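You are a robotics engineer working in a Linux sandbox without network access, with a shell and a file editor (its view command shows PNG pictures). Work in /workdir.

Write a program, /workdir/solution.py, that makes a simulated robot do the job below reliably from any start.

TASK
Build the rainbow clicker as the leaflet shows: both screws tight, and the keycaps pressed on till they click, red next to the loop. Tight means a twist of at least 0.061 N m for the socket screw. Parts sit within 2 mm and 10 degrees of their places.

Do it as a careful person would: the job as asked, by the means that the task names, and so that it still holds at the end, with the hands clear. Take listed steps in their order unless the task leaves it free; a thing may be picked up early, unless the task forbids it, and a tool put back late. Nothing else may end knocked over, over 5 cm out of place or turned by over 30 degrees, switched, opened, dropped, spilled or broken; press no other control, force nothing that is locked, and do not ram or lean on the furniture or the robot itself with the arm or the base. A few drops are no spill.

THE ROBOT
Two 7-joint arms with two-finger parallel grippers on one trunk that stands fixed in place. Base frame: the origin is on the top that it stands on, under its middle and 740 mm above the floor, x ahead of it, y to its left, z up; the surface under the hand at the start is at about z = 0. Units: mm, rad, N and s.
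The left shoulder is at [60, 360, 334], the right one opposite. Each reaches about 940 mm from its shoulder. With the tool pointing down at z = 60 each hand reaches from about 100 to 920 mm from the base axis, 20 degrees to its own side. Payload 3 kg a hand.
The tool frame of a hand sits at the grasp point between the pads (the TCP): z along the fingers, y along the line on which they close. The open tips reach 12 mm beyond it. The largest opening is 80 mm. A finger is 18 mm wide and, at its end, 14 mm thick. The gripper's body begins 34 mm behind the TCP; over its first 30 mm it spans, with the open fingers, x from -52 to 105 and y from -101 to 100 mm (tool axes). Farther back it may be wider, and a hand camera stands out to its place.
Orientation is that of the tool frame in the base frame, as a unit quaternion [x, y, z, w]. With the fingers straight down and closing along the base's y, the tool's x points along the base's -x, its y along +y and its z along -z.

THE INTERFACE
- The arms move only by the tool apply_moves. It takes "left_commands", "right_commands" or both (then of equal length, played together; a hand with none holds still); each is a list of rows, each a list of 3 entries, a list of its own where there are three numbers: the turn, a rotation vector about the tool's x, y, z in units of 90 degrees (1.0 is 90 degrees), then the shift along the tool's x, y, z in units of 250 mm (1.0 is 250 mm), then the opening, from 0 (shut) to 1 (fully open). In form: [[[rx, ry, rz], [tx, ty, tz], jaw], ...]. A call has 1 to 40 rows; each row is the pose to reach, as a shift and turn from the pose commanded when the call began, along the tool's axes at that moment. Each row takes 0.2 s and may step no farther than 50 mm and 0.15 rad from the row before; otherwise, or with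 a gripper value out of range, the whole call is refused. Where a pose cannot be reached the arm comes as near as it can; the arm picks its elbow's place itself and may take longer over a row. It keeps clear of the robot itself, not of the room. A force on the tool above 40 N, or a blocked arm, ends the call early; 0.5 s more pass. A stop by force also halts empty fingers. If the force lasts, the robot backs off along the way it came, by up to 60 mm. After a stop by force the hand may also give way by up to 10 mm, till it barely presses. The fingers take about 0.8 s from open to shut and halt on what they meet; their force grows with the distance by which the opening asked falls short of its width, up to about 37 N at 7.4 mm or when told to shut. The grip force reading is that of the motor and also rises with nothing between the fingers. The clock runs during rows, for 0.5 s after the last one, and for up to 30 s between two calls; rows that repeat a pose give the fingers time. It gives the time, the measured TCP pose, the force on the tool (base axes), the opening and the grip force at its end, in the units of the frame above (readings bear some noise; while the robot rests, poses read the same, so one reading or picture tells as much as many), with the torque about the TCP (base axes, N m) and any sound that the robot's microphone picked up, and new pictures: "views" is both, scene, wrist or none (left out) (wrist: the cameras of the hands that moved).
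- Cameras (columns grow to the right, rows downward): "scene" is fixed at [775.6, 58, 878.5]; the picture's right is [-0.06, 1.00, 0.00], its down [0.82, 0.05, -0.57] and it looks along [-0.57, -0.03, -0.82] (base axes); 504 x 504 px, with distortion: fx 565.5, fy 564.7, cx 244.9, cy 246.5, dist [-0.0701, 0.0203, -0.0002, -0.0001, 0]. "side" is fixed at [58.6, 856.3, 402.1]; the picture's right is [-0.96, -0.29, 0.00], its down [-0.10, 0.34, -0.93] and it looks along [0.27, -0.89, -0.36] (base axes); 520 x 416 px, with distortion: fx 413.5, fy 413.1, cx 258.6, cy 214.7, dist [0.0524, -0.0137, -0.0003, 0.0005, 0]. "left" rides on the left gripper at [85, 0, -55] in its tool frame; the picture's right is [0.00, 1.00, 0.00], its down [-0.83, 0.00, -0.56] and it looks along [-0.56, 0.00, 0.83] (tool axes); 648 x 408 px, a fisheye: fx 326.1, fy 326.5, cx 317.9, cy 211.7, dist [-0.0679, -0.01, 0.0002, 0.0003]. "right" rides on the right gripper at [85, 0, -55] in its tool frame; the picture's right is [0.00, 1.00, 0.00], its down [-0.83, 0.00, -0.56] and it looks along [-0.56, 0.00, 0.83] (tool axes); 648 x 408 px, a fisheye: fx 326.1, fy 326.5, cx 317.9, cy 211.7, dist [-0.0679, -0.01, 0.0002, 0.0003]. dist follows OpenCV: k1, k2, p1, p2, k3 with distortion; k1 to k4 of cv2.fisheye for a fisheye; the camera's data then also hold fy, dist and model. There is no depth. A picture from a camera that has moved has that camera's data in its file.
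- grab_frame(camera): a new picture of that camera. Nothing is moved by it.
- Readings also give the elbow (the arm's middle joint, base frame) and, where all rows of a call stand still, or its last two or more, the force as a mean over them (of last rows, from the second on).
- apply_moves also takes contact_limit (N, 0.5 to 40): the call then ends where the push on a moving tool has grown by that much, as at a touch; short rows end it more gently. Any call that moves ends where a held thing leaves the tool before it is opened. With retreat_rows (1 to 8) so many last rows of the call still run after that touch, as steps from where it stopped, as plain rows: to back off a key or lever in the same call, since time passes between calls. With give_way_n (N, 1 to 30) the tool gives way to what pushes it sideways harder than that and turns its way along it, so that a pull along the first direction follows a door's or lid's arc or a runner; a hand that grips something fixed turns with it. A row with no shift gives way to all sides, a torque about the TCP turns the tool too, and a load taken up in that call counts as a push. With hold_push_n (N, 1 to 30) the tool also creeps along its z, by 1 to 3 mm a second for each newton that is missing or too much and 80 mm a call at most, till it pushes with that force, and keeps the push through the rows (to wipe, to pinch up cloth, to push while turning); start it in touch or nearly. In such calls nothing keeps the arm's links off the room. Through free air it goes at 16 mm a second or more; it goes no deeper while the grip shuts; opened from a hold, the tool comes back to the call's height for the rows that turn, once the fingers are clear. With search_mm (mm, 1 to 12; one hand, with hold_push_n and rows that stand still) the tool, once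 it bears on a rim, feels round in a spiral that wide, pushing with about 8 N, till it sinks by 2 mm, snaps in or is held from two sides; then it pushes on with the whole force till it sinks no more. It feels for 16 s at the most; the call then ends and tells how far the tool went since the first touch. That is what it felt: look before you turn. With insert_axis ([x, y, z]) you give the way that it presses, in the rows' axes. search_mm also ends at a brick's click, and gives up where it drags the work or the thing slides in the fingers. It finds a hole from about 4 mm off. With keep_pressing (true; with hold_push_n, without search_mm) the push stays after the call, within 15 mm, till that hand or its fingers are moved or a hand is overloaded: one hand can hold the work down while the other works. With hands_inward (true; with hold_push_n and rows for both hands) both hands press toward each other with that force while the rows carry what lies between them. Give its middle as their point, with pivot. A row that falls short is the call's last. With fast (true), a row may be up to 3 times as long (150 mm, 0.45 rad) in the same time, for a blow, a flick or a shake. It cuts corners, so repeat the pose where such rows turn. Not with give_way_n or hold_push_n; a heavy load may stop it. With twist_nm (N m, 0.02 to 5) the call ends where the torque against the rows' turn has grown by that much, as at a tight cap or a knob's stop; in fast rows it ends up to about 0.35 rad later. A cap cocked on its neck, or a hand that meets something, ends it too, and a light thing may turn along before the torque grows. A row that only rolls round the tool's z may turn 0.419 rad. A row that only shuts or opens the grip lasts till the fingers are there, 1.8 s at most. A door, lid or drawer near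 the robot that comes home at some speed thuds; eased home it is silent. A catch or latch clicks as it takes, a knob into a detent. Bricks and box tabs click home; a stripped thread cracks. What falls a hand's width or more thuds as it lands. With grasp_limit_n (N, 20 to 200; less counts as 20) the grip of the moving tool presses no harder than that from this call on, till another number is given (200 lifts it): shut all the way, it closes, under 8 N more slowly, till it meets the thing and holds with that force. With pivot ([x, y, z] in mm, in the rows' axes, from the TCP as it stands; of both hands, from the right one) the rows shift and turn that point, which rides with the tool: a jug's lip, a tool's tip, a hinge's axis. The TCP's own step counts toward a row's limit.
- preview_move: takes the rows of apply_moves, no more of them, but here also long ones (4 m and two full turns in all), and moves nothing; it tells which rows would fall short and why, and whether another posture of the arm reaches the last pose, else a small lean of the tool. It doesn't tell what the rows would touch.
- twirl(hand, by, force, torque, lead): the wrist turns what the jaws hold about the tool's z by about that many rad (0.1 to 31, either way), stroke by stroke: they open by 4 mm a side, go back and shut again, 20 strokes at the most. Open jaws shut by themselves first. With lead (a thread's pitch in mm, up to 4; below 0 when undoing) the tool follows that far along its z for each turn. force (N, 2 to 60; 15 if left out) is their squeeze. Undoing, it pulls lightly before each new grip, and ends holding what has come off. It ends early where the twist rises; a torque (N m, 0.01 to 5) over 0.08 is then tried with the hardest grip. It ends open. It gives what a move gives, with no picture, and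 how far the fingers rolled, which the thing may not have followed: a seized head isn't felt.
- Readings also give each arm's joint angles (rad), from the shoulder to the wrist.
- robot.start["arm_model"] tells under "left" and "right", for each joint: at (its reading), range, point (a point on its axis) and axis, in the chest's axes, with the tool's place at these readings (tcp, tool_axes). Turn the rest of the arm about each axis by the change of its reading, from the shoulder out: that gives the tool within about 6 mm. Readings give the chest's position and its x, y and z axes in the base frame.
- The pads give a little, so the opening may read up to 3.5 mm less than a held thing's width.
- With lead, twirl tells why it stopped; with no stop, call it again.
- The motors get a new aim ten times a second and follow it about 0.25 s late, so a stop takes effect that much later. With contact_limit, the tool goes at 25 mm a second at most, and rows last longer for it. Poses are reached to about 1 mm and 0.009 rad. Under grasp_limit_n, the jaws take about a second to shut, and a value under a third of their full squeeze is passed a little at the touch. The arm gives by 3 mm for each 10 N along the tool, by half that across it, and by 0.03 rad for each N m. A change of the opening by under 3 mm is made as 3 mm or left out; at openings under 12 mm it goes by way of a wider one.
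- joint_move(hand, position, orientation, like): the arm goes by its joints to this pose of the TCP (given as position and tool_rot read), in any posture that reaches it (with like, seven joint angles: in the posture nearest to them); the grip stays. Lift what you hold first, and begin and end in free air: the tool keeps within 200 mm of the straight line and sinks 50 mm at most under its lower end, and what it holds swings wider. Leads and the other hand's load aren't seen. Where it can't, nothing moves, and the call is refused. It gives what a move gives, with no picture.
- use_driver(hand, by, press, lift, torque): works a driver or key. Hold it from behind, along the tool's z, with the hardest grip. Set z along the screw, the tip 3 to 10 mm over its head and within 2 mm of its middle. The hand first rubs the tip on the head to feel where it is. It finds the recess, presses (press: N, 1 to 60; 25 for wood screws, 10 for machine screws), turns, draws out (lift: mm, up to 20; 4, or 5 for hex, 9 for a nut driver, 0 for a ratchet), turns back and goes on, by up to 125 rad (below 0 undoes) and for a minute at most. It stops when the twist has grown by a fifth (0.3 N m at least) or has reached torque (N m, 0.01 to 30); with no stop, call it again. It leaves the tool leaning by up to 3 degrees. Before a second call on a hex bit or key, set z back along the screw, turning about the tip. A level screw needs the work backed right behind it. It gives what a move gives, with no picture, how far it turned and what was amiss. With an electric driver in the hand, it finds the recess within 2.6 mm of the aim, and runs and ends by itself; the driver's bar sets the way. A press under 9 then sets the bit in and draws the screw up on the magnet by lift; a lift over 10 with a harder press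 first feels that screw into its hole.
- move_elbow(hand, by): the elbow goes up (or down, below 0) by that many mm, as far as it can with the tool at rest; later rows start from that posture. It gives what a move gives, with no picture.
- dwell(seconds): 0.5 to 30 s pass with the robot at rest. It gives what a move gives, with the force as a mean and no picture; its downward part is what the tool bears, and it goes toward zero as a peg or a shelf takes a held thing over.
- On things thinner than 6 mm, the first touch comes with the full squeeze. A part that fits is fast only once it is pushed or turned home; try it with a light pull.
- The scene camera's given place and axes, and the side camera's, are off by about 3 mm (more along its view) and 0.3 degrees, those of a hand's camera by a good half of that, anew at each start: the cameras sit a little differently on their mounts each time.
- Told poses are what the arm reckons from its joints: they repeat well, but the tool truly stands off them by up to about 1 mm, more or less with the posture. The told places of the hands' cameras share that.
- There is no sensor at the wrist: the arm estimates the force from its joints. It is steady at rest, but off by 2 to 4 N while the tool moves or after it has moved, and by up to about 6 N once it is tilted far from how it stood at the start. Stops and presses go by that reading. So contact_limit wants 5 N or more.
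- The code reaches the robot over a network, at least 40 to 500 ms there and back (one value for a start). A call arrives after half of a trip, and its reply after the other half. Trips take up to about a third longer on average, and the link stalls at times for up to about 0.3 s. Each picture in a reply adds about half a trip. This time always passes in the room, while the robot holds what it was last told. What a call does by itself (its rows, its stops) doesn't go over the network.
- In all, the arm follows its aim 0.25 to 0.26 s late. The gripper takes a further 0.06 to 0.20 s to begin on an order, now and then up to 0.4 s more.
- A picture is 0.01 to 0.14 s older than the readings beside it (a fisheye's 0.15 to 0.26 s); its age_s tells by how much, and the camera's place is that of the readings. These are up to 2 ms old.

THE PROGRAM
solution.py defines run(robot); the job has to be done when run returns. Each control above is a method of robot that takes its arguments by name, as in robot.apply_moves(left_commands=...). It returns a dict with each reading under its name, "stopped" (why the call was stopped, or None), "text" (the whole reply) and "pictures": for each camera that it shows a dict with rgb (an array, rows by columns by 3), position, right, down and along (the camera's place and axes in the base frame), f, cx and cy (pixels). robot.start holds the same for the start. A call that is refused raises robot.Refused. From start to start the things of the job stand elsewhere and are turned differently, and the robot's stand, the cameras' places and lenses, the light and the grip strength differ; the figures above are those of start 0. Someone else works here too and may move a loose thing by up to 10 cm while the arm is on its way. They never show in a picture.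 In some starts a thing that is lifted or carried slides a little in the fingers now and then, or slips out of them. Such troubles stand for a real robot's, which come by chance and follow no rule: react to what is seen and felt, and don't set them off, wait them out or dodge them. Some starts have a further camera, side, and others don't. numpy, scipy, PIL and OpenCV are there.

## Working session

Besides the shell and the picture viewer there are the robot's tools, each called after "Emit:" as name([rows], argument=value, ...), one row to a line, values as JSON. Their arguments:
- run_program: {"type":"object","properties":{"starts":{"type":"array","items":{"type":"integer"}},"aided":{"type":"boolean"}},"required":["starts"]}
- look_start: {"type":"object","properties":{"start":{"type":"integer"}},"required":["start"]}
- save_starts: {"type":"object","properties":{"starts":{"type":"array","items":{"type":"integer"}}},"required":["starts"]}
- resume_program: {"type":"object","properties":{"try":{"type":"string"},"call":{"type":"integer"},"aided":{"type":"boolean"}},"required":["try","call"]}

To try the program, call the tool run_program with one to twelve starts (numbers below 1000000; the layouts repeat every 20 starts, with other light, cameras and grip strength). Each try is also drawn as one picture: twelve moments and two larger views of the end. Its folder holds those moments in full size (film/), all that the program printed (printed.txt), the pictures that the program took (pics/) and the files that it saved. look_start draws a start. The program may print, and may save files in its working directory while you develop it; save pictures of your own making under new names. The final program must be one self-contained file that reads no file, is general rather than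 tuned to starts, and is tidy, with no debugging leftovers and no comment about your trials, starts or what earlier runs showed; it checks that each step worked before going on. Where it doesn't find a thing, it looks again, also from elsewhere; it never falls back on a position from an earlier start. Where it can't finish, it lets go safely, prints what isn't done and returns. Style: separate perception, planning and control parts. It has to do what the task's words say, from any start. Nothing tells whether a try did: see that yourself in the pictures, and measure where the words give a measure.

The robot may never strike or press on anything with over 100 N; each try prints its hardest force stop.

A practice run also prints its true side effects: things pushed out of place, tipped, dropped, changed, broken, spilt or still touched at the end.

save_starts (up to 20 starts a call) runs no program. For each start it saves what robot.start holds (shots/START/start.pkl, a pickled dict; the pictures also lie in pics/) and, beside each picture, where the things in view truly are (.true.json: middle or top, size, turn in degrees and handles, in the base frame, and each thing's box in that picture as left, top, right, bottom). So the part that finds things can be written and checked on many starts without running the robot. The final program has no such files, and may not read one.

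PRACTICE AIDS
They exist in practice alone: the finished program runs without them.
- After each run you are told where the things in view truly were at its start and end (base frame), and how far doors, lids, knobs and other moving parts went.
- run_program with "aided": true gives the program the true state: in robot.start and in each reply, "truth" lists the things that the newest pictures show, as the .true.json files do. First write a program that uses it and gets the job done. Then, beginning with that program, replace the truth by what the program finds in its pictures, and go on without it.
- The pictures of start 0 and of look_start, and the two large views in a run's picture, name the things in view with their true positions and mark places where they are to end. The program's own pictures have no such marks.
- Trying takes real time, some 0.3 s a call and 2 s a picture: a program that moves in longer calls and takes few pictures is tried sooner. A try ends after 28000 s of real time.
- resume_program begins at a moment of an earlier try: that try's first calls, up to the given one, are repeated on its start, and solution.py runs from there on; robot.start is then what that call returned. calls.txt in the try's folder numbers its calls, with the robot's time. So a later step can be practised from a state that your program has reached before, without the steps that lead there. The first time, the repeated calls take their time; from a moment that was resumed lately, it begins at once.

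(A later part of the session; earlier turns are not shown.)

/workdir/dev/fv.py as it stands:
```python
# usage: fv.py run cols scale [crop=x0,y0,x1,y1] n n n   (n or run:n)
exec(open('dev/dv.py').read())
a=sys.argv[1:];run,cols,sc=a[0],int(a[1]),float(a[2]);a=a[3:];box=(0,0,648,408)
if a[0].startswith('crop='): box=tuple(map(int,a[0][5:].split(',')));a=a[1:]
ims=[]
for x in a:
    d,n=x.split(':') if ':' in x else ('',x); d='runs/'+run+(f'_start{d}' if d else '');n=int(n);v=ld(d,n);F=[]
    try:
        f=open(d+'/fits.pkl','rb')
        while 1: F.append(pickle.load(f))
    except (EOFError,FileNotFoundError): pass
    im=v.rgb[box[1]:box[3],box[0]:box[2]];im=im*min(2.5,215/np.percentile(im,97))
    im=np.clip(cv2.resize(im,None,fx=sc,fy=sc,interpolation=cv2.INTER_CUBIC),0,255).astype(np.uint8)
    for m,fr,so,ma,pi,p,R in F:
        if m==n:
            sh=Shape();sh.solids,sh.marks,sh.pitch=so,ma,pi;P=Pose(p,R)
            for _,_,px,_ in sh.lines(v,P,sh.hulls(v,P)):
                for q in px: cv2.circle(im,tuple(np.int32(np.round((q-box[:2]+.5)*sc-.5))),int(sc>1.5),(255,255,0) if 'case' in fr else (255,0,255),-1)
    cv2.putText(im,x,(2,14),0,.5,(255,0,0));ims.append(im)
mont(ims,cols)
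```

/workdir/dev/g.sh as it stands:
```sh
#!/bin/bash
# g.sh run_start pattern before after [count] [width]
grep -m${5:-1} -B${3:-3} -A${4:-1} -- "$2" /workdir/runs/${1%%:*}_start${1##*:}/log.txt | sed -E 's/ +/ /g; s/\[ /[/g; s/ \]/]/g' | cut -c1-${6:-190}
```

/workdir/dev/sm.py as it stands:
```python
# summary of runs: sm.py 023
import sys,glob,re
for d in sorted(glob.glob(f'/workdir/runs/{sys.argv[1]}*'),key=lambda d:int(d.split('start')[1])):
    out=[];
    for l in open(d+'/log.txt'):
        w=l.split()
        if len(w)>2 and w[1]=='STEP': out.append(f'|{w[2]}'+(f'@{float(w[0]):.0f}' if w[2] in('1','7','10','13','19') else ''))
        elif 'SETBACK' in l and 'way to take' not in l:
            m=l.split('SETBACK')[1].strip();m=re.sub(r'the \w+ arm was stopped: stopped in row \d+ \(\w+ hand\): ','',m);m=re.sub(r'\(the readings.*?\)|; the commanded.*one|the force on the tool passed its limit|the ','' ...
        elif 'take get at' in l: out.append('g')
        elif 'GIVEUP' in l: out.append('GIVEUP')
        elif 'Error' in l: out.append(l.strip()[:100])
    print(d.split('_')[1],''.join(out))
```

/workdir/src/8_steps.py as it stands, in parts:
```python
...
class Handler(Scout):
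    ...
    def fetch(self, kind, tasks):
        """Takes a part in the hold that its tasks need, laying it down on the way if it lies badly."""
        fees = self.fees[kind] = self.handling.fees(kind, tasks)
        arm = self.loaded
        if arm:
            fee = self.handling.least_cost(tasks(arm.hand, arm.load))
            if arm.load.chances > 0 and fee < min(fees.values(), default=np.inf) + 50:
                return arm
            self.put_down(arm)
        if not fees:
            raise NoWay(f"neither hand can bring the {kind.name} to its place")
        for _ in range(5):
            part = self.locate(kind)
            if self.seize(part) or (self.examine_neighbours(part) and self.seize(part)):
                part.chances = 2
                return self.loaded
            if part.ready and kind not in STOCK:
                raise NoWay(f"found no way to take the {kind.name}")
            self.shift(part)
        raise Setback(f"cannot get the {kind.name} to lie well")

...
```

Emit:
run_program(starts=[52,53,62,64,65,67,71,72,73,96,77,78], aided=true)

```text
start 52: the program ran to its end; ended at 2557 s after 1839 calls; force stops 1, the hardest at 94 N; side effects: none; picture: runs/047_start52/film.png
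truly, at the start (base frame, mm): key switch middle [241.0, 308.0, 8.0], turned -2.0 degrees; key switch middle [183.0, 316.0, 8.0], turned -105.0 degrees; key switch middle [152.0, 363.0, 8.0], turned 152.0 degrees; key switch middle [407.0, 236.0, 0.0], turned 9.0 degrees; key switch middle [319.0, -34.0, 8.0], turned 34.0 degrees; key switch middle [256.0, 408.0, 0.0], turned -143.0 degrees; top plate middle [302.0, 101.0, 10.0], turned -88.0 degrees; keycap middle [283.0, -100.0, 5.0], turned -78.0 degrees; keycap middle [214.0, -160.0, 5.0], turned 163.0 degrees; keycap middle [282.0, -55.0, 5.0], turned -85.0 degrees; keycap middle [158.0, -80.0, 5.0], turned -6.0 degrees; keycap middle [294.0, -154.0, 5.0], turned -22.0 degrees; keycap middle [143.0, -163.0, -3.0], turned 33.0 degrees; socket screw middle [406.0, 287.0, -6.0], turned 148.0 degrees; socket screw middle [354.0, 193.0, 2.0], turned -41.0 degrees; clicker leaflet middle [546.0, 177.0, 123.0], turned -86.0 degrees
truly, at the end (base frame, mm): key switch middle [227.0, 158.0, 19.0], turned -90.0 degrees; key switch middle [227.0, 107.0, 19.0], turned -90.0 degrees; key switch middle [156.0, 396.0, -3.0], turned 170.0 degrees; key switch middle [227.0, 54.0, 19.0], turned -90.0 degrees; key switch middle [227.0, 132.0, 19.0], turned 0.0 degrees; key switch middle [227.0, 81.0, 19.0], turned 90.0 degrees; top plate middle [227.0, 94.0, 19.0], turned -90.0 degrees; keycap middle [227.0, 158.0, 31.0], turned 180.0 degrees; keycap middle [227.0, 132.0, 31.0], turned 90.0 degrees; keycap middle [227.0, 107.0, 31.0], turned 0.0 degrees; keycap middle [227.0, 81.0, 31.0], turned 90.0 degrees; keycap middle [227.0, 54.0, 31.0], turned 0.0 degrees; keycap middle [227.0, 28.0, 28.0], turned 89.0 degrees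; socket screw middle [227.0, -1.0, 18.0], turned -83.0 degrees; socket screw middle [227.0, 187.0, 18.0], turned -73.0 degrees; yellow t-shirt middle [387.0, 541.0, 24.0], its own corners (two of the hem, then the upper outer ends) [[396.0, 476.0, -8.0], [389.0, 524.0, -8.0], [486.0, 578.0, -9.0], [316.0, 484.0, -8.0]], the middle of its top edge [398.0, 620.0, -8.0], 19% lying open
GIVEUP 6
GIVEUP 18
The clicker is built.

start 53: the program ran to its end; ended at 1516 s after 1056 calls; force stops 0; side effects: none; picture: runs/047_start53/film.png
truly, at the start (base frame, mm): key switch middle [253.0, 250.0, 1.0], turned -123.0 degrees; key switch middle [282.0, 286.0, 1.0], turned 168.0 degrees; key switch middle [66.0, 53.0, 1.0], turned 9.0 degrees; key switch middle [387.0, -41.0, 9.0], turned -88.0 degrees; key switch middle [421.0, -103.0, 9.0], turned -126.0 degrees; key switch middle [102.0, 262.0, 1.0], turned 23.0 degrees; top plate middle [332.0, -37.0, 12.0], turned -89.0 degrees; keycap middle [309.0, -237.0, 6.0], turned -79.0 degrees; keycap middle [176.0, -263.0, 3.0], turned -103.0 degrees; keycap middle [309.0, -192.0, 6.0], turned -86.0 degrees; keycap middle [219.0, -182.0, 6.0], turned -23.0 degrees; keycap middle [309.0, -282.0, 6.0], turned -72.0 degrees; keycap middle [269.0, -237.0, 6.0], turned 110.0 degrees; socket screw middle [448.0, 144.0, -5.0], turned -40.0 degrees; socket screw middle [409.0, 56.0, 3.0], turned -110.0 degrees; clicker leaflet middle [581.0, -1.0, 124.0], turned -93.0 degrees
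truly, at the end (base frame, mm): key switch middle [243.0, -24.0, 20.0], turned -180.0 degrees; key switch middle [243.0, -76.0, 20.0], turned -180.0 degrees; key switch middle [243.0, -49.0, 20.0], turned -90.0 degrees; key switch middle [243.0, 2.0, 20.0], turned -180.0 degrees; key switch middle [243.0, 28.0, 20.0], turned -180.0 degrees; key switch middle [243.0, -102.0, 20.0], turned -90.0 degrees; top plate middle [243.0, -36.0, 20.0], turned -90.0 degrees; keycap middle [243.0, 28.0, 33.0], turned -180.0 degrees; keycap middle [243.0, 2.0, 33.0], turned 0.0 degrees; keycap middle [243.0, -24.0, 33.0], turned -180.0 degrees; keycap middle [243.0, -49.0, 33.0], turned 0.0 degrees; keycap middle [243.0, -76.0, 33.0], turned 0.0 degrees; keycap middle [243.0, -102.0, 33.0], turned -179.0 degrees; socket screw middle [243.0, -131.0, 20.0], turned -109.0 degrees; socket screw middle [243.0, 57.0, 20.0], turned -71.0 degrees; folded yellow t-shirt middle [452.0, -477.0, 31.0], turned -88.0 degrees
The clicker is built.

start 62: the program ran to its end; ended at 2002 s after 1332 calls; force stops 0; side effects: none; picture: runs/047_start62/film.png
truly, at the start (base frame, mm): key switch middle [175.0, 190.0, 3.0], turned -114.0 degrees; key switch middle [304.0, 190.0, 3.0], turned 92.0 degrees; key switch middle [191.0, 51.0, 11.0], turned -11.0 degrees; key switch middle [388.0, 66.0, 11.0], turned -24.0 degrees; key switch middle [383.0, -74.0, 11.0], turned 68.0 degrees; key switch middle [49.0, 98.0, 3.0], turned 150.0 degrees; top plate middle [342.0, -128.0, 13.0], turned -85.0 degrees; keycap middle [362.0, -315.0, 8.0], turned -133.0 degrees; keycap middle [196.0, -377.0, 0.0], turned -39.0 degrees; keycap middle [346.0, -275.0, 8.0], turned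 -158.0 degrees; keycap middle [275.0, -289.0, 8.0], turned -103.0 degrees; keycap middle [356.0, -404.0, 5.0], turned 6.0 degrees; keycap middle [214.0, -314.0, 8.0], turned -115.0 degrees; socket screw middle [439.0, 76.0, -3.0], turned 56.0 degrees; socket screw middle [410.0, 27.0, 5.0], turned -146.0 degrees; hex screwdriver middle [406.0, -359.0, 54.0], turned -85.0 degrees
truly, at the end (base frame, mm): key switch middle [257.0, -200.0, 22.0], turned 4.0 degrees; key switch middle [255.0, -174.0, 22.0], turned -176.0 degrees; key switch middle [251.0, -123.0, 22.0], turned 94.0 degrees; key switch middle [250.0, -97.0, 22.0], turned -86.0 degrees; key switch middle [248.0, -71.0, 22.0], turned 4.0 degrees; top plate middle [252.0, -135.0, 22.0], turned -86.0 degrees; keycap middle [248.0, -71.0, 34.0], turned -176.0 degrees; keycap middle [250.0, -97.0, 34.0], turned -86.0 degrees; keycap middle [251.0, -123.0, 34.0], turned -176.0 degrees; keycap middle [253.0, -148.0, 34.0], turned -87.0 degrees; keycap middle [255.0, -174.0, 34.0], turned -86.0 degrees; keycap middle [257.0, -200.0, 34.0], turned 4.0 degrees; socket screw middle [246.0, -42.0, 21.0], turned -80.0 degrees; socket screw middle [260.0, -229.0, 21.0], turned -88.0 degrees; hex screwdriver middle [407.0, -357.0, 54.0], turned -85.0 degrees; folded yellow t-shirt middle [493.0, -560.0, 32.0], turned -84.0 degrees
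The clicker is built.

start 64: the program ran to its end; ended at 1502 s after 988 calls; force stops 0; side effects: none; picture: runs/047_start64/film.png
truly, at the start (base frame, mm): key switch middle [240.0, 237.0, 8.0], turned 133.0 degrees; key switch middle [193.0, 62.0, 8.0], turned 33.0 degrees; key switch middle [349.0, 229.0, 8.0], turned -126.0 degrees; key switch middle [428.0, -57.0, 16.0], turned 13.0 degrees; key switch middle [455.0, 152.0, 16.0], turned -108.0 degrees; key switch middle [239.0, 312.0, 8.0], turned 173.0 degrees; top plate middle [350.0, -61.0, 19.0], turned -96.0 degrees; keycap middle [305.0, -258.0, 13.0], turned -86.0 degrees; keycap middle [93.0, -168.0, 5.0], turned -97.0 degrees; keycap middle [310.0, -213.0, 13.0], turned -93.0 degrees; keycap middle [255.0, -207.0, 13.0], turned -114.0 degrees; keycap middle [304.0, -336.0, 10.0], turned 168.0 degrees; keycap middle [211.0, -255.0, 13.0], turned 148.0 degrees; socket screw middle [422.0, 143.0, 10.0], turned -160.0 degrees; socket screw middle [436.0, 27.0, 10.0], turned -94.0 degrees; clicker leaflet middle [596.0, -89.0, 131.0], turned -99.0 degrees
truly, at the end (base frame, mm): key switch middle [264.0, -14.0, 27.0], turned 174.0 degrees; key switch middle [261.0, -40.0, 27.0], turned 84.0 degrees; key switch middle [257.0, -92.0, 27.0], turned -96.0 degrees; key switch middle [267.0, 12.0, 27.0], turned 84.0 degrees; key switch middle [254.0, -117.0, 27.0], turned -96.0 degrees; key switch middle [259.0, -65.0, 27.0], turned 84.0 degrees; top plate middle [260.0, -53.0, 27.0], turned -96.0 degrees; keycap middle [267.0, 12.0, 40.0], turned -96.0 degrees; keycap middle [264.0, -14.0, 40.0], turned -96.0 degrees; keycap middle [261.0, -40.0, 40.0], turned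 174.0 degrees; keycap middle [259.0, -65.0, 40.0], turned -96.0 degrees; keycap middle [257.0, -92.0, 40.0], turned -6.0 degrees; keycap middle [254.0, -117.0, 40.0], turned 175.0 degrees; socket screw middle [269.0, 41.0, 26.0], turned -168.0 degrees; socket screw middle [251.0, -146.0, 26.0], turned -51.0 degrees; folded yellow t-shirt middle [421.0, -513.0, 38.0], turned -95.0 degrees
The clicker is built.

start 65: the program ran to its end; ended at 1837 s after 1130 calls; force stops 0; side effects: none; picture: runs/047_start65/film.png
truly, at the start (base frame, mm): key switch middle [278.0, 343.0, 4.0], turned 19.0 degrees; key switch middle [302.0, 405.0, 6.0], turned 63.0 degrees; key switch middle [101.0, 191.0, 6.0], turned -158.0 degrees; key switch middle [498.0, 228.0, 3.0], turned 136.0 degrees; key switch middle [417.0, 96.0, 14.0], turned 159.0 degrees; key switch middle [175.0, 202.0, 6.0], turned -62.0 degrees; top plate middle [362.0, 41.0, 17.0], turned -97.0 degrees; keycap middle [314.0, -155.0, 11.0], turned -87.0 degrees; keycap middle [226.0, -238.0, 3.0], turned -97.0 degrees; keycap middle [319.0, -110.0, 11.0], turned -94.0 degrees; keycap middle [283.0, -94.0, 11.0], turned 165.0 degrees; keycap middle [298.0, -242.0, 3.0], turned 131.0 degrees; keycap middle [174.0, -195.0, 8.0], turned -119.0 degrees; socket screw middle [401.0, 227.0, 8.0], turned -27.0 degrees; socket screw middle [418.0, 168.0, 8.0], turned -129.0 degrees; yellow t-shirt middle [511.0, 464.0, 30.0], its own corners (two of the hem, then the upper outer ends) [[510.0, 398.0, -2.0], [510.0, 447.0, -2.0], [613.0, 486.0, -2.0], [432.0, 418.0, -2.0]], the middle of its top edge [533.0, 540.0, -2.0], 19% lying open
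truly, at the end (base frame, mm): key switch middle [278.0, 90.0, 25.0], turned -97.0 degrees; key switch middle [269.0, 13.0, 25.0], turned -7.0 degrees; key switch middle [266.0, -14.0, 25.0], turned -7.0 degrees; key switch middle [281.0, 115.0, 25.0], turned 83.0 degrees; key switch middle [275.0, 64.0, 25.0], turned -97.0 degrees; top plate middle [274.0, 51.0, 25.0], turned 83.0 degrees; keycap middle [281.0, 115.0, 38.0], turned -97.0 degrees; keycap middle [278.0, 90.0, 38.0], turned -7.0 degrees; keycap middle [275.0, 64.0, 38.0], turned -7.0 degrees; keycap middle [272.0, 38.0, 38.0], turned 83.0 degrees; keycap middle [269.0, 13.0, 38.0], turned 173.0 degrees; keycap middle [266.0, -14.0, 38.0], turned -96.0 degrees; socket screw middle [284.0, 144.0, 24.0], turned -63.0 degrees; socket screw middle [263.0, -42.0, 24.0], turned -41.0 degrees; folded yellow t-shirt middle [427.0, -411.0, 36.0], turned -95.0 degrees; yellow t-shirt middle [511.0, 464.0, 30.0], its own corners (two of the hem, then the upper outer ends) [[510.0, 398.0, -2.0], [510.0, 447.0, -2.0], [613.0, 486.0, -2.0], [432.0, 418.0, -2.0]], the middle of its top edge [533.0, 540.0, -2.0], 19% lying open
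The clicker is built.

start 67: the program ran to its end; ended at 1882 s after 1238 calls; force stops 3, the hardest at 88 N; side effects: none; picture: runs/047_start67/film.png
truly, at the start (base frame, mm): key switch middle [241.0, 243.0, 11.0], turned -72.0 degrees; key switch middle [288.0, 385.0, 3.0], turned 133.0 degrees; key switch middle [179.0, 222.0, 0.0], turned -111.0 degrees; key switch middle [461.0, 65.0, 0.0], turned -15.0 degrees; key switch middle [455.0, 25.0, 0.0], turned 46.0 degrees; key switch middle [248.0, 374.0, 3.0], turned -175.0 degrees; top plate middle [339.0, 28.0, 14.0], turned -94.0 degrees; keycap middle [290.0, -170.0, 8.0], turned -85.0 degrees; keycap middle [239.0, -241.0, 6.0], turned -9.0 degrees; keycap middle [303.0, -125.0, 8.0], turned -91.0 degrees; keycap middle [180.0, -144.0, 8.0], turned 52.0 degrees; keycap middle [284.0, -245.0, 6.0], turned -49.0 degrees; keycap middle [244.0, -166.0, 8.0], turned -105.0 degrees; socket screw middle [415.0, 251.0, 5.0], turned -149.0 degrees; socket screw middle [349.0, 209.0, 5.0], turned -92.0 degrees; clicker leaflet middle [584.0, 101.0, 127.0], turned -92.0 degrees
truly, at the end (base frame, mm): key switch middle [256.0, 100.0, 22.0], turned -5.0 degrees; key switch middle [247.0, -4.0, 22.0], turned -95.0 degrees; key switch middle [254.0, 74.0, 22.0], turned 85.0 degrees; key switch middle [252.0, 48.0, 22.0], turned 175.0 degrees; key switch middle [250.0, 22.0, 22.0], turned 85.0 degrees; key switch middle [245.0, -30.0, 22.0], turned -95.0 degrees; top plate middle [251.0, 35.0, 22.0], turned -95.0 degrees; keycap middle [256.0, 100.0, 35.0], turned 175.0 degrees; keycap middle [254.0, 74.0, 35.0], turned 175.0 degrees; keycap middle [252.0, 48.0, 35.0],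 turned -4.0 degrees; keycap middle [250.0, 22.0, 35.0], turned -5.0 degrees; keycap middle [247.0, -4.0, 35.0], turned -95.0 degrees; keycap middle [245.0, -30.0, 35.0], turned 175.0 degrees; socket screw middle [243.0, -59.0, 22.0], turned -140.0 degrees; socket screw middle [258.0, 128.0, 22.0], turned -72.0 degrees; folded yellow t-shirt middle [421.0, -422.0, 33.0], turned -93.0 degrees
The clicker is built.

start 71: the program ran to its end; ended at 1353 s after 939 calls; force stops 0; side effects: none; picture: runs/047_start71/film.png
truly, at the start (base frame, mm): key switch middle [203.0, 77.0, 13.0], turned -90.0 degrees; key switch middle [200.0, 130.0, 13.0], turned -153.0 degrees; key switch middle [210.0, 253.0, 13.0], turned 37.0 degrees; key switch middle [465.0, 33.0, 5.0], turned -27.0 degrees; key switch middle [390.0, 64.0, 13.0], turned 36.0 degrees; key switch middle [269.0, 286.0, 5.0], turned -149.0 degrees; top plate middle [352.0, 6.0, 16.0], turned -84.0 degrees; keycap middle [348.0, -196.0, 10.0], turned -74.0 degrees; keycap middle [233.0, -293.0, 6.0], turned -158.0 degrees; keycap middle [363.0, -139.0, 10.0], turned -36.0 degrees; keycap middle [197.0, -128.0, 2.0], turned -4.0 degrees; keycap middle [375.0, -273.0, 6.0], turned 98.0 degrees; keycap middle [307.0, -259.0, 10.0], turned 157.0 degrees; socket screw middle [396.0, 234.0, 7.0], turned -107.0 degrees; socket screw middle [447.0, 163.0, -1.0], turned -66.0 degrees; hex screwdriver middle [421.0, -223.0, 56.0], turned -84.0 degrees
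truly, at the end (base frame, mm): key switch middle [259.0, 36.0, 24.0], turned -84.0 degrees; key switch middle [261.0, 10.0, 24.0], turned -84.0 degrees; key switch middle [269.0, -67.0, 24.0], turned 96.0 degrees; key switch middle [256.0, 62.0, 24.0], turned 96.0 degrees; top plate middle [262.0, -3.0, 24.0], turned 96.0 degrees; keycap middle [256.0, 62.0, 37.0], turned -175.0 degrees; keycap middle [259.0, 36.0, 37.0], turned -84.0 degrees; keycap middle [261.0, 10.0, 37.0], turned -84.0 degrees; keycap middle [264.0, -16.0, 37.0], turned -85.0 degrees; keycap middle [266.0, -42.0, 37.0], turned 5.0 degrees; keycap middle [269.0, -67.0, 37.0], turned 96.0 degrees; socket screw middle [253.0, 91.0, 23.0], turned -76.0 degrees; socket screw middle [272.0, -96.0, 23.0], turned -162.0 degrees; yellow t-shirt middle [404.0, 451.0, 29.0], its own corners (two of the hem, then the upper outer ends) [[418.0, 386.0, -3.0], [408.0, 434.0, -3.0], [500.0, 495.0, -3.0], [338.0, 389.0, -3.0]], the middle of its top edge [409.0, 530.0, -3.0], 19% lying open; folded yellow t-shirt middle [514.0, -421.0, 35.0], turned -83.0 degrees
The clicker is built.

start 72: the program ran to its end; ended at 2663 s after 1759 calls; force stops 0; side effects: none; picture: runs/047_start72/film.png
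truly, at the start (base frame, mm): key switch middle [240.0, 358.0, 15.0], turned -2.0 degrees; key switch middle [182.0, 366.0, 15.0], turned -105.0 degrees; key switch middle [150.0, 413.0, 15.0], turned 152.0 degrees; key switch middle [405.0, 286.0, 7.0], turned 9.0 degrees; key switch middle [318.0, 16.0, 15.0], turned 34.0 degrees; key switch middle [254.0, 458.0, 7.0], turned -143.0 degrees; top plate middle [300.0, 151.0, 17.0], turned -88.0 degrees; keycap middle [282.0, -50.0, 12.0], turned -78.0 degrees; keycap middle [212.0, -110.0, 12.0], turned 163.0 degrees; keycap middle [280.0, -5.0, 12.0], turned -85.0 degrees; keycap middle [157.0, -30.0, 12.0], turned -6.0 degrees; keycap middle [292.0, -104.0, 12.0], turned -22.0 degrees; keycap middle [141.0, -113.0, 4.0], turned 33.0 degrees; socket screw middle [405.0, 337.0, 1.0], turned 148.0 degrees; socket screw middle [353.0, 243.0, 8.0], turned -41.0 degrees; hex screwdriver middle [353.0, -83.0, 58.0], turned -88.0 degrees
truly, at the end (base frame, mm): key switch middle [209.0, 161.0, 26.0], turned -88.0 degrees; key switch middle [209.0, 187.0, 26.0], turned -88.0 degrees; key switch middle [212.0, 83.0, 26.0], turned -88.0 degrees; key switch middle [210.0, 135.0, 26.0], turned 92.0 degrees; key switch middle [208.0, 213.0, 26.0], turned 2.0 degrees; key switch middle [211.0, 109.0, 26.0], turned -88.0 degrees; top plate middle [209.0, 148.0, 26.0], turned -88.0 degrees; keycap middle [282.0, -50.0, 12.0], turned -78.0 degrees; keycap middle [212.0, -110.0, 12.0], turned 163.0 degrees; keycap middle [280.0, -5.0, 12.0], turned -85.0 degrees; keycap middle [157.0, -30.0, 12.0], turned -6.0 degrees; keycap middle [292.0, -103.0, 12.0], turned -22.0 degrees; keycap middle [141.0, -113.0, 4.0], turned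 33.0 degrees; socket screw middle [213.0, 54.0, 30.0], turned -23.0 degrees; socket screw middle [207.0, 242.0, 30.0], turned -64.0 degrees; folded yellow t-shirt middle [430.0, -287.0, 36.0], turned -87.0 degrees
GIVEUP 10
GIVEUP 11
GIVEUP 12
CRASH SystemExit()

start 73: the program ran to its end; ended at 3194 s after 2213 calls; force stops 0; side effects: none; picture: runs/047_start73/film.png
truly, at the start (base frame, mm): key switch middle [254.0, 100.0, 3.0], turned -122.0 degrees; key switch middle [283.0, 136.0, 3.0], turned 168.0 degrees; key switch middle [68.0, -97.0, 3.0], turned 9.0 degrees; key switch middle [389.0, -191.0, 11.0], turned -88.0 degrees; key switch middle [422.0, -253.0, 11.0], turned -126.0 degrees; key switch middle [104.0, 112.0, 3.0], turned 23.0 degrees; top plate middle [334.0, -187.0, 14.0], turned -89.0 degrees; keycap middle [310.0, -387.0, 8.0], turned -79.0 degrees; keycap middle [177.0, -413.0, 5.0], turned -103.0 degrees; keycap middle [310.0, -342.0, 8.0], turned -86.0 degrees; keycap middle [221.0, -332.0, 8.0], turned -23.0 degrees; keycap middle [311.0, -432.0, 8.0], turned -72.0 degrees; keycap middle [270.0, -387.0, 8.0], turned 110.0 degrees; socket screw middle [450.0, -6.0, -3.0], turned -40.0 degrees; socket screw middle [410.0, -94.0, 5.0], turned -110.0 degrees; hex screwdriver middle [381.0, -421.0, 54.0], turned -89.0 degrees
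truly, at the end (base frame, mm): key switch middle [243.0, -123.0, 23.0], turned -90.0 degrees; key switch middle [244.0, -201.0, 22.0], turned -180.0 degrees; key switch middle [244.0, -226.0, 22.0], turned 1.0 degrees; key switch middle [244.0, -149.0, 22.0], turned -179.0 degrees; key switch middle [244.0, -175.0, 22.0], turned -180.0 degrees; key switch middle [244.0, -252.0, 22.0], turned 91.0 degrees; top plate middle [244.0, -188.0, 22.0], turned -90.0 degrees; keycap middle [243.0, -124.0, 35.0], turned -90.0 degrees; keycap middle [244.0, -149.0, 35.0], turned 1.0 degrees; keycap middle [244.0, -175.0, 35.0], turned -90.0 degrees; keycap middle [244.0, -201.0, 35.0], turned -89.0 degrees; keycap middle [244.0, -226.0, 35.0], turned 91.0 degrees; keycap middle [244.0, -252.0, 35.0], turned 91.0 degrees; socket screw middle [245.0, -281.0, 24.0], turned -44.0 degrees; socket screw middle [243.0, -93.0, 22.0], turned -49.0 degrees; clicker case middle [244.0, -180.0, 10.0], turned -89.0 degrees
GIVEUP 11
GIVEUP 12
GIVEUP 19
CRASH SystemExit()

start 96: the program ran to its end; ended at 1560 s after 974 calls; force stops 0; side effects: none; picture: runs/047_start96/film.png
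truly, at the start (base frame, mm): key switch middle [224.0, 315.0, 17.0], turned -134.0 degrees; key switch middle [308.0, 365.0, 9.0], turned 163.0 degrees; key switch middle [169.0, 320.0, 5.0], turned -23.0 degrees; key switch middle [424.0, 27.0, 17.0], turned -125.0 degrees; key switch middle [485.0, 145.0, 9.0], turned -25.0 degrees; key switch middle [296.0, 194.0, 17.0], turned 135.0 degrees; top plate middle [346.0, 48.0, 19.0], turned -89.0 degrees; keycap middle [323.0, -153.0, 14.0], turned -79.0 degrees; keycap middle [230.0, -209.0, 14.0], turned 171.0 degrees; keycap middle [322.0, -108.0, 14.0], turned -86.0 degrees; keycap middle [203.0, -138.0, 14.0], turned -165.0 degrees; keycap middle [334.0, -193.0, 14.0], turned -153.0 degrees; keycap middle [268.0, -153.0, 14.0], turned -100.0 degrees; socket screw middle [381.0, 271.0, 10.0], turned -59.0 degrees; socket screw middle [357.0, 226.0, 10.0], turned -106.0 degrees; clicker leaflet middle [615.0, 38.0, 132.0], turned -89.0 degrees
truly, at the end (base frame, mm): key switch middle [256.0, 111.0, 28.0], turned -180.0 degrees; key switch middle [256.0, 7.0, 28.0], turned -180.0 degrees; key switch middle [256.0, 34.0, 28.0], turned 91.0 degrees; key switch middle [256.0, 60.0, 28.0], turned -90.0 degrees; key switch middle [256.0, -18.0, 28.0], turned -90.0 degrees; key switch middle [256.0, 85.0, 28.0], turned -180.0 degrees; top plate middle [256.0, 47.0, 27.0], turned -90.0 degrees; keycap middle [256.0, 111.0, 40.0], turned -90.0 degrees; keycap middle [256.0, 85.0, 40.0], turned -180.0 degrees; keycap middle [256.0, 60.0, 40.0], turned 0.0 degrees; keycap middle [256.0, 34.0, 40.0], turned 91.0 degrees; keycap middle [256.0, 7.0, 40.0], turned -180.0 degrees; keycap middle [256.0, -18.0, 40.0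], turned -179.0 degrees; socket screw middle [257.0, -47.0, 27.0], turned -3.0 degrees; socket screw middle [256.0, 141.0, 27.0], turned -74.0 degrees; yellow t-shirt middle [440.0, 486.0, 32.0], its own corners (two of the hem, then the upper outer ends) [[447.0, 420.0, 0.0], [442.0, 469.0, 0.0], [539.0, 521.0, 0.0], [367.0, 431.0, 0.0]], the middle of its top edge [452.0, 564.0, 1.0], 19% lying open
The clicker is built.

start 77: the program ran to its end; ended at 1997 s after 1249 calls; force stops 0; side effects: clicker blue is still touched; picture: runs/047_start77/film.png
truly, at the start (base frame, mm): key switch middle [170.0, 222.0, 0.0], turned 9.0 degrees; key switch middle [184.0, 317.0, 0.0], turned -25.0 degrees; key switch middle [284.0, 243.0, 8.0], turned -101.0 degrees; key switch middle [438.0, 154.0, 0.0], turned 37.0 degrees; key switch middle [419.0, 277.0, 8.0], turned 32.0 degrees; key switch middle [289.0, 354.0, 0.0], turned 92.0 degrees; top plate middle [341.0, 43.0, 11.0], turned -87.0 degrees; keycap middle [325.0, -158.0, 5.0], turned -77.0 degrees; keycap middle [139.0, -85.0, -3.0], turned 86.0 degrees; keycap middle [323.0, -113.0, 5.0], turned -84.0 degrees; keycap middle [155.0, -135.0, -3.0], turned -109.0 degrees; keycap middle [327.0, -203.0, 5.0], turned -70.0 degrees; keycap middle [270.0, -160.0, 5.0], turned -98.0 degrees; socket screw middle [413.0, 240.0, 2.0], turned -176.0 degrees; socket screw middle [346.0, 170.0, 2.0], turned -46.0 degrees; hex screwdriver middle [396.0, -189.0, 51.0], turned -87.0 degrees
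truly, at the end (base frame, mm): key switch middle [396.0, 43.0, 60.0], turned 93.0 degrees; key switch middle [332.0, 40.0, 105.0], turned -87.0 degrees; key switch middle [439.0, 46.0, 31.0], turned 93.0 degrees; key switch middle [354.0, 41.0, 90.0], turned -89.0 degrees; key switch middle [418.0, 45.0, 46.0], turned 3.0 degrees; key switch middle [375.0, 42.0, 75.0], turned -87.0 degrees; top plate middle [385.0, 43.0, 68.0], turned -177.0 degrees; keycap middle [446.0, 46.0, 41.0], turned -176.0 degrees; keycap middle [425.0, 45.0, 56.0], turned 3.0 degrees; keycap middle [403.0, 43.0, 71.0], turned -87.0 degrees; keycap middle [382.0, 42.0, 85.0], turned -177.0 degrees; keycap middle [360.0, 41.0, 101.0], turned -89.0 degrees; keycap middle [271.0, -161.0, 5.0], turned -98.0 degrees; socket screw middle [308.0, 38.0, 121.0], turned 105.0 degrees; socket screw middle [462.0, 47.0, 14.0], turned 169.0 degrees; clicker case middle [385.0, 43.0, 54.0], turned -177.0 degrees
GIVEUP 17
GIVEUP 18
GIVEUP 19
CRASH SystemExit()

start 78: the program ran to its end; ended at 616 s after 376 calls; force stops 1, the hardest at 46 N; side effects: none; picture: runs/047_start78/film.png
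truly, at the start (base frame, mm): key switch middle [245.0, 196.0, 2.0], turned -68.0 degrees; key switch middle [-5.0, 74.0, 2.0], turned -16.0 degrees; key switch middle [124.0, 54.0, 10.0], turned -67.0 degrees; key switch middle [342.0, 13.0, 10.0], turned 62.0 degrees; key switch middle [371.0, -189.0, 10.0], turned 135.0 degrees; key switch middle [91.0, 219.0, 2.0], turned 56.0 degrees; top plate middle [290.0, -109.0, 13.0], turned -83.0 degrees; keycap middle [288.0, -310.0, 7.0], turned -73.0 degrees; keycap middle [180.0, -358.0, 7.0], turned -57.0 degrees; keycap middle [283.0, -266.0, 7.0], turned -80.0 degrees; keycap middle [153.0, -288.0, 4.0], turned -83.0 degrees; keycap middle [293.0, -355.0, 7.0], turned -66.0 degrees; keycap middle [234.0, -317.0, 7.0], turned -94.0 degrees; socket screw middle [350.0, 95.0, 4.0], turned -59.0 degrees; socket screw middle [276.0, 47.0, 4.0], turned -163.0 degrees; hex screwdriver middle [362.0, -337.0, 53.0], turned -83.0 degrees
truly, at the end (base frame, mm): key switch middle [196.0, -81.0, 21.0], turned -84.0 degrees; key switch middle [-5.0, 74.0, 2.0], turned -16.0 degrees; key switch middle [202.0, -133.0, 21.0], turned 6.0 degrees; key switch middle [193.0, -55.0, 21.0], turned 97.0 degrees; key switch middle [199.0, -107.0, 21.0], turned -83.0 degrees; key switch middle [205.0, -159.0, 21.0], turned 7.0 degrees; top plate middle [290.0, -109.0, 13.0], turned -83.0 degrees; keycap middle [288.0, -310.0, 7.0], turned -73.0 degrees; keycap middle [180.0, -358.0, 7.0], turned -57.0 degrees; keycap middle [284.0, -268.0, 7.0], turned -78.0 degrees; keycap middle [153.0, -288.0, 4.0], turned -83.0 degrees; keycap middle [293.0, -355.0, 7.0], turned -66.0 degrees; keycap middle [234.0, -317.0, 7.0], turned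 -94.0 degrees; socket screw middle [350.0, 95.0, 4.0], turned -59.0 degrees; socket screw middle [276.0, 47.0, 4.0], turned -163.0 degrees; folded yellow t-shirt middle [456.0, -534.0, 32.0], turned -82.0 degrees
GIVEUP 6
GIVEUP 7
GIVEUP 8
CRASH SystemExit()
```

```bash
cd /workdir && python dev/sm.py 047 | sed 's/found no way/NW/g; s/+++++*/+*/g' | cut -c1-620
```

```text
start52 |0|1@112g[missed switch v23]|2|3|4|5[NW to get at switch v55]+++g[missed switch v61]|6[NW to park v86][right arm cannot get out of way v86][cannot find switch v138]GIVEUP|7@1111|8g|9gg[case is not where it was v201]|10@1432|11|12|13@1749|14|15|16[NW to bring green keycap to its place v235]|17|18[purple keycap does not click v250]+[purple keycap does not sit in its place v263]+*GIVEUP|19@2529|20
start53 |0|1@94|2|3|4g|5|6g|7@427|8g|9g|10@652|11|12|13@1047g|14g|15|16|17g|18|19@1492|20
start62 |0|1@106|2|3|4[NW to park v36][left arm cannot get out of way v36][right arm fell short v38]g|5g|6|7@480|8g|9g|10@737|11[held thing left tool v97][cannot find screwdriver v165]|12|13@1530g|14g|15|16|17g|18|19@1969|20
start64 |0|1@98|2|3|4|5[NW to bring switch to its place v42][NW to lay switch down v42]|6|7@504|8g|9|10@692|11|12|13@1100|14|15|16|17g|18|19@1468|20
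start65 |0|1@109|2g|3|4[NW to park v41][left arm cannot get out of way v41]|5|6gg|7@721|8g|9g|10@981|11|12|13@1374|14[NW to bring orange keycap to its place v115]|15|16|17g|18g|19@1810|20
start67 |0|1@102|2gg|3gg|4gg|5[left arm was stopped: stopped (left hand): held thing left tool v63]g|6|7@775|8|9g|10@949|11|12|13@1285|14g|15|16|17g|18|19@1856|20
start71 |0|1@93|2|3|4|5|6g|7@424|8g|9g|10@661|11|12|13@1007|14g|15|16|17g|18|19@1335|20
start72 |0|1@140|2g|3|4g[missed switch v46]|5|6g|7@745|8g|9g[held thing left tool v103]|10@1086[held thing left tool v119][cannot find screwdriver v190]GIVEUP|11[cannot find screwdriver v278]GIVEUP|12[cannot find screwdriver v371]GIVEUPif _S['t'] - _S.get('begun', 1e9) > 520: raise TimeoutErrorTimeoutError
start73 |0|1@159|2|3|4|5[switch is no longer where it was v40]|6|7@494|8g|9g|10@755|11[key misses screw v91]+g++GIVEUP|12[cannot find screwdriver v215]GIVEUP|13@1982g|14g|15|16g|17g|18|19@2673[cannot find screwdriver v374]GIVEUPif _S['t'] - _S.get('begun', 1e9) > 520: raise TimeoutErrorTimeoutError
start77 |0|1@115|2|3|4[NW to bring switch to its place v35][switch is no longer where it was v38]|5g|6g|7@679|8g|9g|10@916|11|12|13@1281|14[NW to bring orange keycap to its place v105]|15|16|17[blue keycap does not click v125][case is not where it was v129][cannot find case v132][force on tool changed by as much as was asked; commanded pose now lies on row's line, as far along as tool got v132]++GIVEUP+++|18[cannot find case v138][force on tool changed by as much as was asked; commanded pose now lies on row's line, as far along as tool got v138]+++GIVEUP+++|19@1907[force on tool changed by as much as was asked; c
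start78 |0|1@123|2[switch has slid in fingers v26]|3[held thing left tool v34]|4|5[NW to park v53][left arm cannot get out of way v53]g|6[NW to park v63][left arm cannot get out of way v63]+*GIVEUP|7@616[NW to park v63][left arm cannot get out of way v63]+*GIVEUP|8[NW to park v63][left arm cannot get out of way v63]+*GIVEUP
start96 |0|1@106|2|3|4[NW to get at switch v34]+++[cannot get at switch v34]gg|5|6g|7@554|8|9g|10@750|11|12|13@1129|14[NW to bring orange keycap to its place v100]|15|16|17g[held thing left tool v118]|18|19@1538|20
```

```bash
cd /workdir && dev/g.sh 047:77 "STEP 17" 0 45 1 170 | grep -v "take see"
```

```text
1538.8 STEP 17 fit_cap blue keycap real 1753
1548.8 change True 10s
1558.9 fit blue keycap [121, 122] [327.47 -202.12 -0.7] y19.9 t0.0 s0.89 True TRUE [-0.5 0.1 -0.8] y-70.0 t0
1558.9 elbow [-1.35 -0.91 2.26 2.13 0.02 1.24 -0.77] [-1.96 -0.62 2.85 2.11 -0.45 1.34 -0.39]
1581.9 change True 23s
1584.9 take take the blue keycap left c53 [327.47 -202.12 15.3] y-160.1 t168.0 [1.4 0.7 -0.2 1.9 -0.1 0.5 1.6] cpu2.1
1585.8 pick v123 d [-0.98 -0.55 -0.] [-0. 0. -2.2] ag0.78 es0.65 TRUE [-1.2 -0.7 -0.8] y-70.0 t0
1590.5 grip 21.3 [-1.2 0. 1.] 39.1
1602.2 take bring the blue keycap to its place left c-9 [252.82 1.16 42.59] y-87.7 t168.0 [0.5 0.3 0.6 2.5 -0.5 0.6 -3.2] cpu0.1
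1603.2 fit_hold v124 d [-0.85 0.36 0.] [-0. 0. 0.] ag0.26 es0.56 TRUE [0.1 -1.6 0.] y3.0 t1
1603.2 fit_case v124 [0.56 0.1 0.05] ag0.65 es0.72
1612.7 click False at 43.2
1627.6 click False at 41.8
1638.8 click False at 44.3
1653.0 click False at 39.9
1654.7 HEARD left None snap [-0.8 -0.8 0.6] 30.3
1657.1 sits v125 d [0.12 0.31 -0.] [-0. -0. 1.6] ag0.58 es0.73 
1659.0 take press the blue keycap left c0 [252.98 0.55 51.08] y-87.7 t180.0 [0.4 0.2 0.6 2.7 -0.4 0.3 -3.3] cpu0.0
1668.9 click False at 51.0
1670.5 SETBACK the blue keycap does not click v125
1688.1 take take the blue keycap left c0 [253.44 -0.03 41.28] y-87.4 t180.0 [0.4 0.3 0.6 2.6 -0.6 0.3 -3.2] cpu0.0
1689.1 pick v128 d [-0.06 -0.09 0.] [-0. -0. 1.4] ag0.84 es0.80 TRUE [-0.3 -1. -0.8] y2.0 t0
1697.3 grip 20.7 [-1.5 -0.8 0.6] 38.9
1699.9 take bring the blue keycap to its place left c-9 [253. 0.13 41.4] y-87.7 t179.9 [0.4 0.3 0.6 2.7 -0.6 0.3 -3.2] cpu0.0
1700.9 fit_hold v129 d [-0.36 0.15 -0.] [0. -0. 0.] ag0.36 es0.47 TRUE [-0.1 -0.9 -1.1] y2.0 t0
1700.9 fit_case v129 None None
1700.9 SETBACK the case is not where it was v129
1721.9 fit_case v132 None None
1721.9 SETBACK cannot find the case v132
1736.6 take lay the blue keycap down left c5 [344.23 -74.85 15.13] y-180.0 t180.0 [0.9 0.5 0.1 2.3 -0.1 0.4 1.] cpu5.4
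1738.2 STOP left the force on the tool changed by as much as was asked None [-0.8 -0.2 -0.8] 20.7
1738.2 SETBACK the left arm was stopped: stopped in row 4 (left hand): the force on the tool changed by as much as was asked; the commanded pose now lies on the row's lin
1752.0 fit_case v135 None None
1752.0 SETBACK cannot find the case v135
1766.5 take lay the blue keycap down left c9 [389.23 45.15 15.13] y-180.0 t180.0 [0.9 0.4 -0.1 2.5 0.1 0.3 0.7] cpu5.3
1768.2 STOP left the force on the tool changed by as much as was asked None [-0.4 -1.5 0.2] 20.7
1768.2 SETBACK the left arm was stopped: stopped in row 4 (left hand): the force on the tool changed by as much as was asked; the commanded pose now lies on the row's lin
1769.3 GIVEUP Bump("the left arm was stopped: stopped in row 4 (left hand): the force on the tool changed by as much as was asked; the commanded pose now lies on the row'
1777.1 take lay the blue keycap down left c6 [404.26 -75.26 15.13] y-150.0 t180.0 [1.1 0.5 -0.1 2.2 0.2 0.4 1.3] cpu4.8
1778.8 STOP left the force on the tool changed by as much as was asked None [-1.6 -1.6 1.7] 20.7
1778.8 SETBACK the left arm was stopped: stopped in row 4 (left hand): the force on the tool changed by as much as was asked; the commanded pose now lies on the row's lin
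1786.0 take lay the blue keycap down left c6 [404.26 -75.26 15.13] y-150.0 t180.0 [1.1 0.5 -0.1 2.2 0.2 0.4 1.3] cpu4.9
```

```bash
cd /workdir && python dev/fv.py 047 3 0.66 77:123 77:124 77:125 77:127 77:128 77:129
```

```text
(no output)
```

View /workdir/pics/a.png

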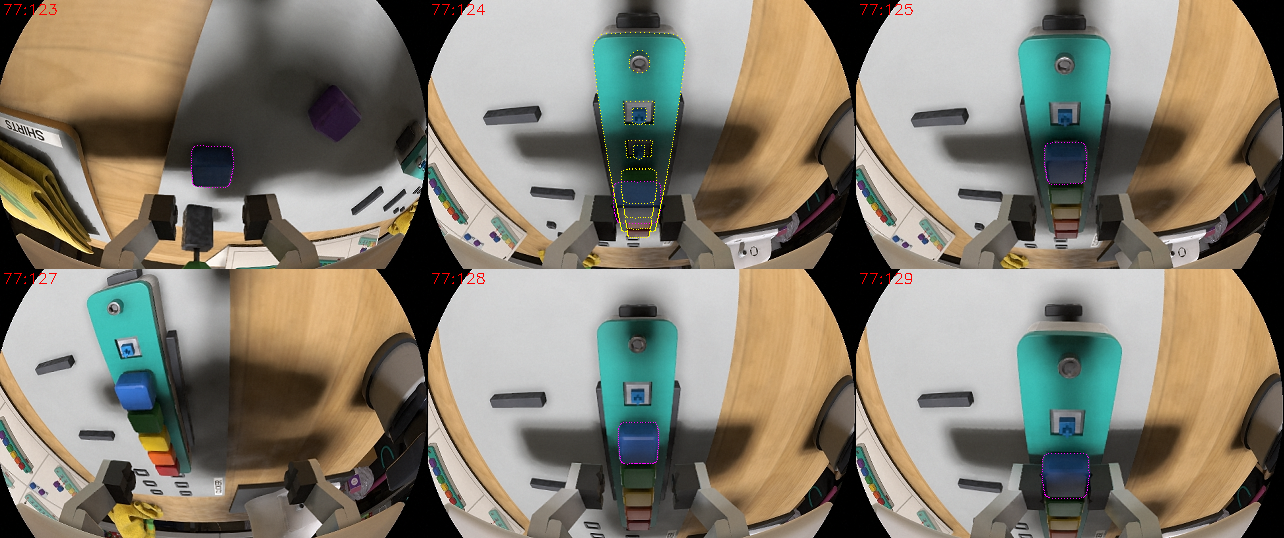

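```bash
cd /workdir && for s in 78 62 65 52; do echo == $s; dev/g.sh 047:$s "no way to park" 4 4 1 150; done; echo == 78b;  dev/g.sh 047:78 "STEP 6" 7 3 1 150
```

```text
== 78
 476.0 preview no left [87.83 214.63 8.27] y55.5 t132.0 18 row 4: robot's body; short by 3.0 mm and 0.035 rad; no clear postur
 476.0 preview no left [88.1 215.02 8.43] y55.5 t136.0 18 row 4: robot's body; short by 5.0 mm and 0.052 rad; another posture
 476.0 preview no left [88.1 215.02 8.43] y55.5 t136.0 18 row 4: robot's body; short by 5.0 mm and 0.052 rad; another posture
 476.0 preview no left [88.1 215.02 8.43] y55.5 t136.0 18 row 4: robot's body; short by 5.0 mm and 0.052 rad; another posture
 476.0 SETBACK found no way to park v53
 476.0 SETBACK the left arm cannot get out of the way v53
 514.5 preview no left [91.17 153.74 76.48] y90.0 t135.0 15 row 8: robot's body; short by 3.0 mm and 0.052 rad; another posture
 521.5 take see the switch left c17 [91.17 153.74 76.48] y90.0 t135.0 [0.9 0.1 0.5 2.8 -0.2 1. 0.] cpu0.6
 527.5 take see the switch left c54 [211.57 309.5 123.71] y180.0 t120.0 [0.3 0.1 -0.1 2.8 0.1 1.3 0.] cpu0.2
== 62
 243.6 STEP 4 build_in switch real 235
 246.6 take see the switch left c18 [138.45 119.68 76.61] y150.0 t135.0 [1. 0.2 0.1 2.7 0.4 1. 0.2] cpu0.5
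 254.7 take see the switch left c20 [-32.74 161. 57.06] y-0.0 t120.0 [1.6 0.5 0.8 2.7 -0.9 1.4 0.1] cpu0.2
 255.5 fit switch [35, 36] [49.14 97.95 -6.64] y60.2 t0.0 s0.64 True TRUE [-0.1 0.1 0.3] y150.0 t0
 255.5 SETBACK found no way to park v36
 255.5 SETBACK the left arm cannot get out of the way v36
 263.0 take see the switch left c20 [-33.6 160.95 57.36] y-0.0 t120.0 [1.6 0.5 0.8 2.7 -0.9 1.4 0.1] cpu0.7
 271.3 take see the switch left c18 [137.59 119.63 76.91] y150.0 t135.0 [0.9 0.2 0.1 2.7 0.4 1. 0.2] cpu0.5
 288.5 SETBACK the right arm fell short v38
== 65
 365.8 preview no left [-1.15 203.19 60.76] y30.0 t120.0 12 row 6: robot's body; short by 6.0 mm and 0.07 rad; another posture 
 372.9 take see the switch left c51 [-1.15 203.19 60.76] y30.0 t120.0 [0.6 -0.9 2.1 2.7 0.6 1.2 -0.8] cpu0.8
 373.8 fit switch [40, 41] [101.06 191.25 -2.94] y21.8 t0.0 s0.66 True TRUE [-0.1 -0.3 -0.4] y-158.0 t0
 373.8 elbow [0.58 -0.88 2.07 2.75 0.55 1.23 -0.81] [-0.26 -0.33 2.6 2.78 -0.15 1.09 -0.21]
 373.8 SETBACK found no way to park v41
 373.8 SETBACK the left arm cannot get out of the way v41
 390.4 take see the switch left c0 [101.06 146.43 43.99] y90.0 t150.0 [-0.2 0.7 1.3 2.8 -1. 1. 0.6] cpu0.5
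 391.3 elbow [-0.15 0.68 1.26 2.83 -1.01 1.03 0.59] [0.82 0.13 0.54 2.91 -0.27 0.65 0.07]
 397.3 take see the switch left c53 [196.98 151.1 61.06] y120.0 t120.0 [0.7 0.4 0.3 2.5 -0.2 1.3 0.1] cpu0.9
== 52
 673.6 preview no right [-61.26 -287.75 121.29] y-30.0 t120.0 11 row 10: robot's body; short by 10.0 mm and 0.0 rad; no clear postur
 678.9 change True 5s
 680.0 take see the switch right c49 [-50.14 -210.74 121.29] y-60.0 t120.0 [2.1 0.1 0. 2.7 0. 1.4 0.] cpu1.4
 680.8 fit switch [84, 85, 86] [75.91 -272.79 -5.15] y-149.1 t57.2 s0.14 False TRUE [160.3 335.5 19.1] y-91.0 t0
 680.8 SETBACK found no way to park v86
 680.8 SETBACK the right arm cannot get out of the way v86
 698.5 change True 14s
 703.2 take see the switch left c19 [161.65 483.37 54.51] y-150.0 t120.0 [-0.8 0.3 0.1 2.7 -0.2 1.1 -0.] cpu0.6
 706.3 take see the switch left c24 [27. 524.74 54.51] y-90.0 t120.0 [-1.2 0.3 -0.4 2.7 0. 1.1 -0.1] cpu0.0
== 78b
 570.5 grip 13.0 [-1. -1.5 0.5] 27.9
 574.1 take bring the switch to its place left c-9 [204.89 -157.54 31.59] y-83.4 t180.0 [0.6 0.6 0.6 2.2 -0.6 0.5 -2.9] cpu0.0
 574.9 fit_hold v60 d [-0.55 -0.39 0.] [0. 0. -0.] ag0.43 es0.71 TRUE [0.9 -0.8 -0.2] y7.0 t0
 574.9 fit_case v60 [-0.1 -0.64 -0.01] ag0.71 es0.73
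 583.2 press 5.6 went 4.2 to 33.06 [1.1 -2.3 -0.4] 13.0
 584.4 press 3.4 went 2.8 to 30.26 [0.2 -1.5 1.7] 13.0
 587.8 sits v61 d [0.69 0.59 0.] [-0. 0. 0.] ag0.78 es0.87 
 587.8 STEP 6 build_in switch real 638
 595.7 take see the switch left c20 [78.74 137. 56.63] y180.0 t120.0 [0.3 0.3 0.6 2.8 0.8 0.9 0.2] cpu1.0
 609.7 take see the switch left c44 [-124.39 164. 123.41] y-0.0 t120.0 [1. -1.1 1.9 2.5 0.4 1.4 -1.] cpu4.7
 610.6 elbow [0.98 -1.06 1.85 2.55 0.41 1.38 -1.02] [0.48 -0.36 2.2 2.57 -0.21 1.3 -0.41]
```

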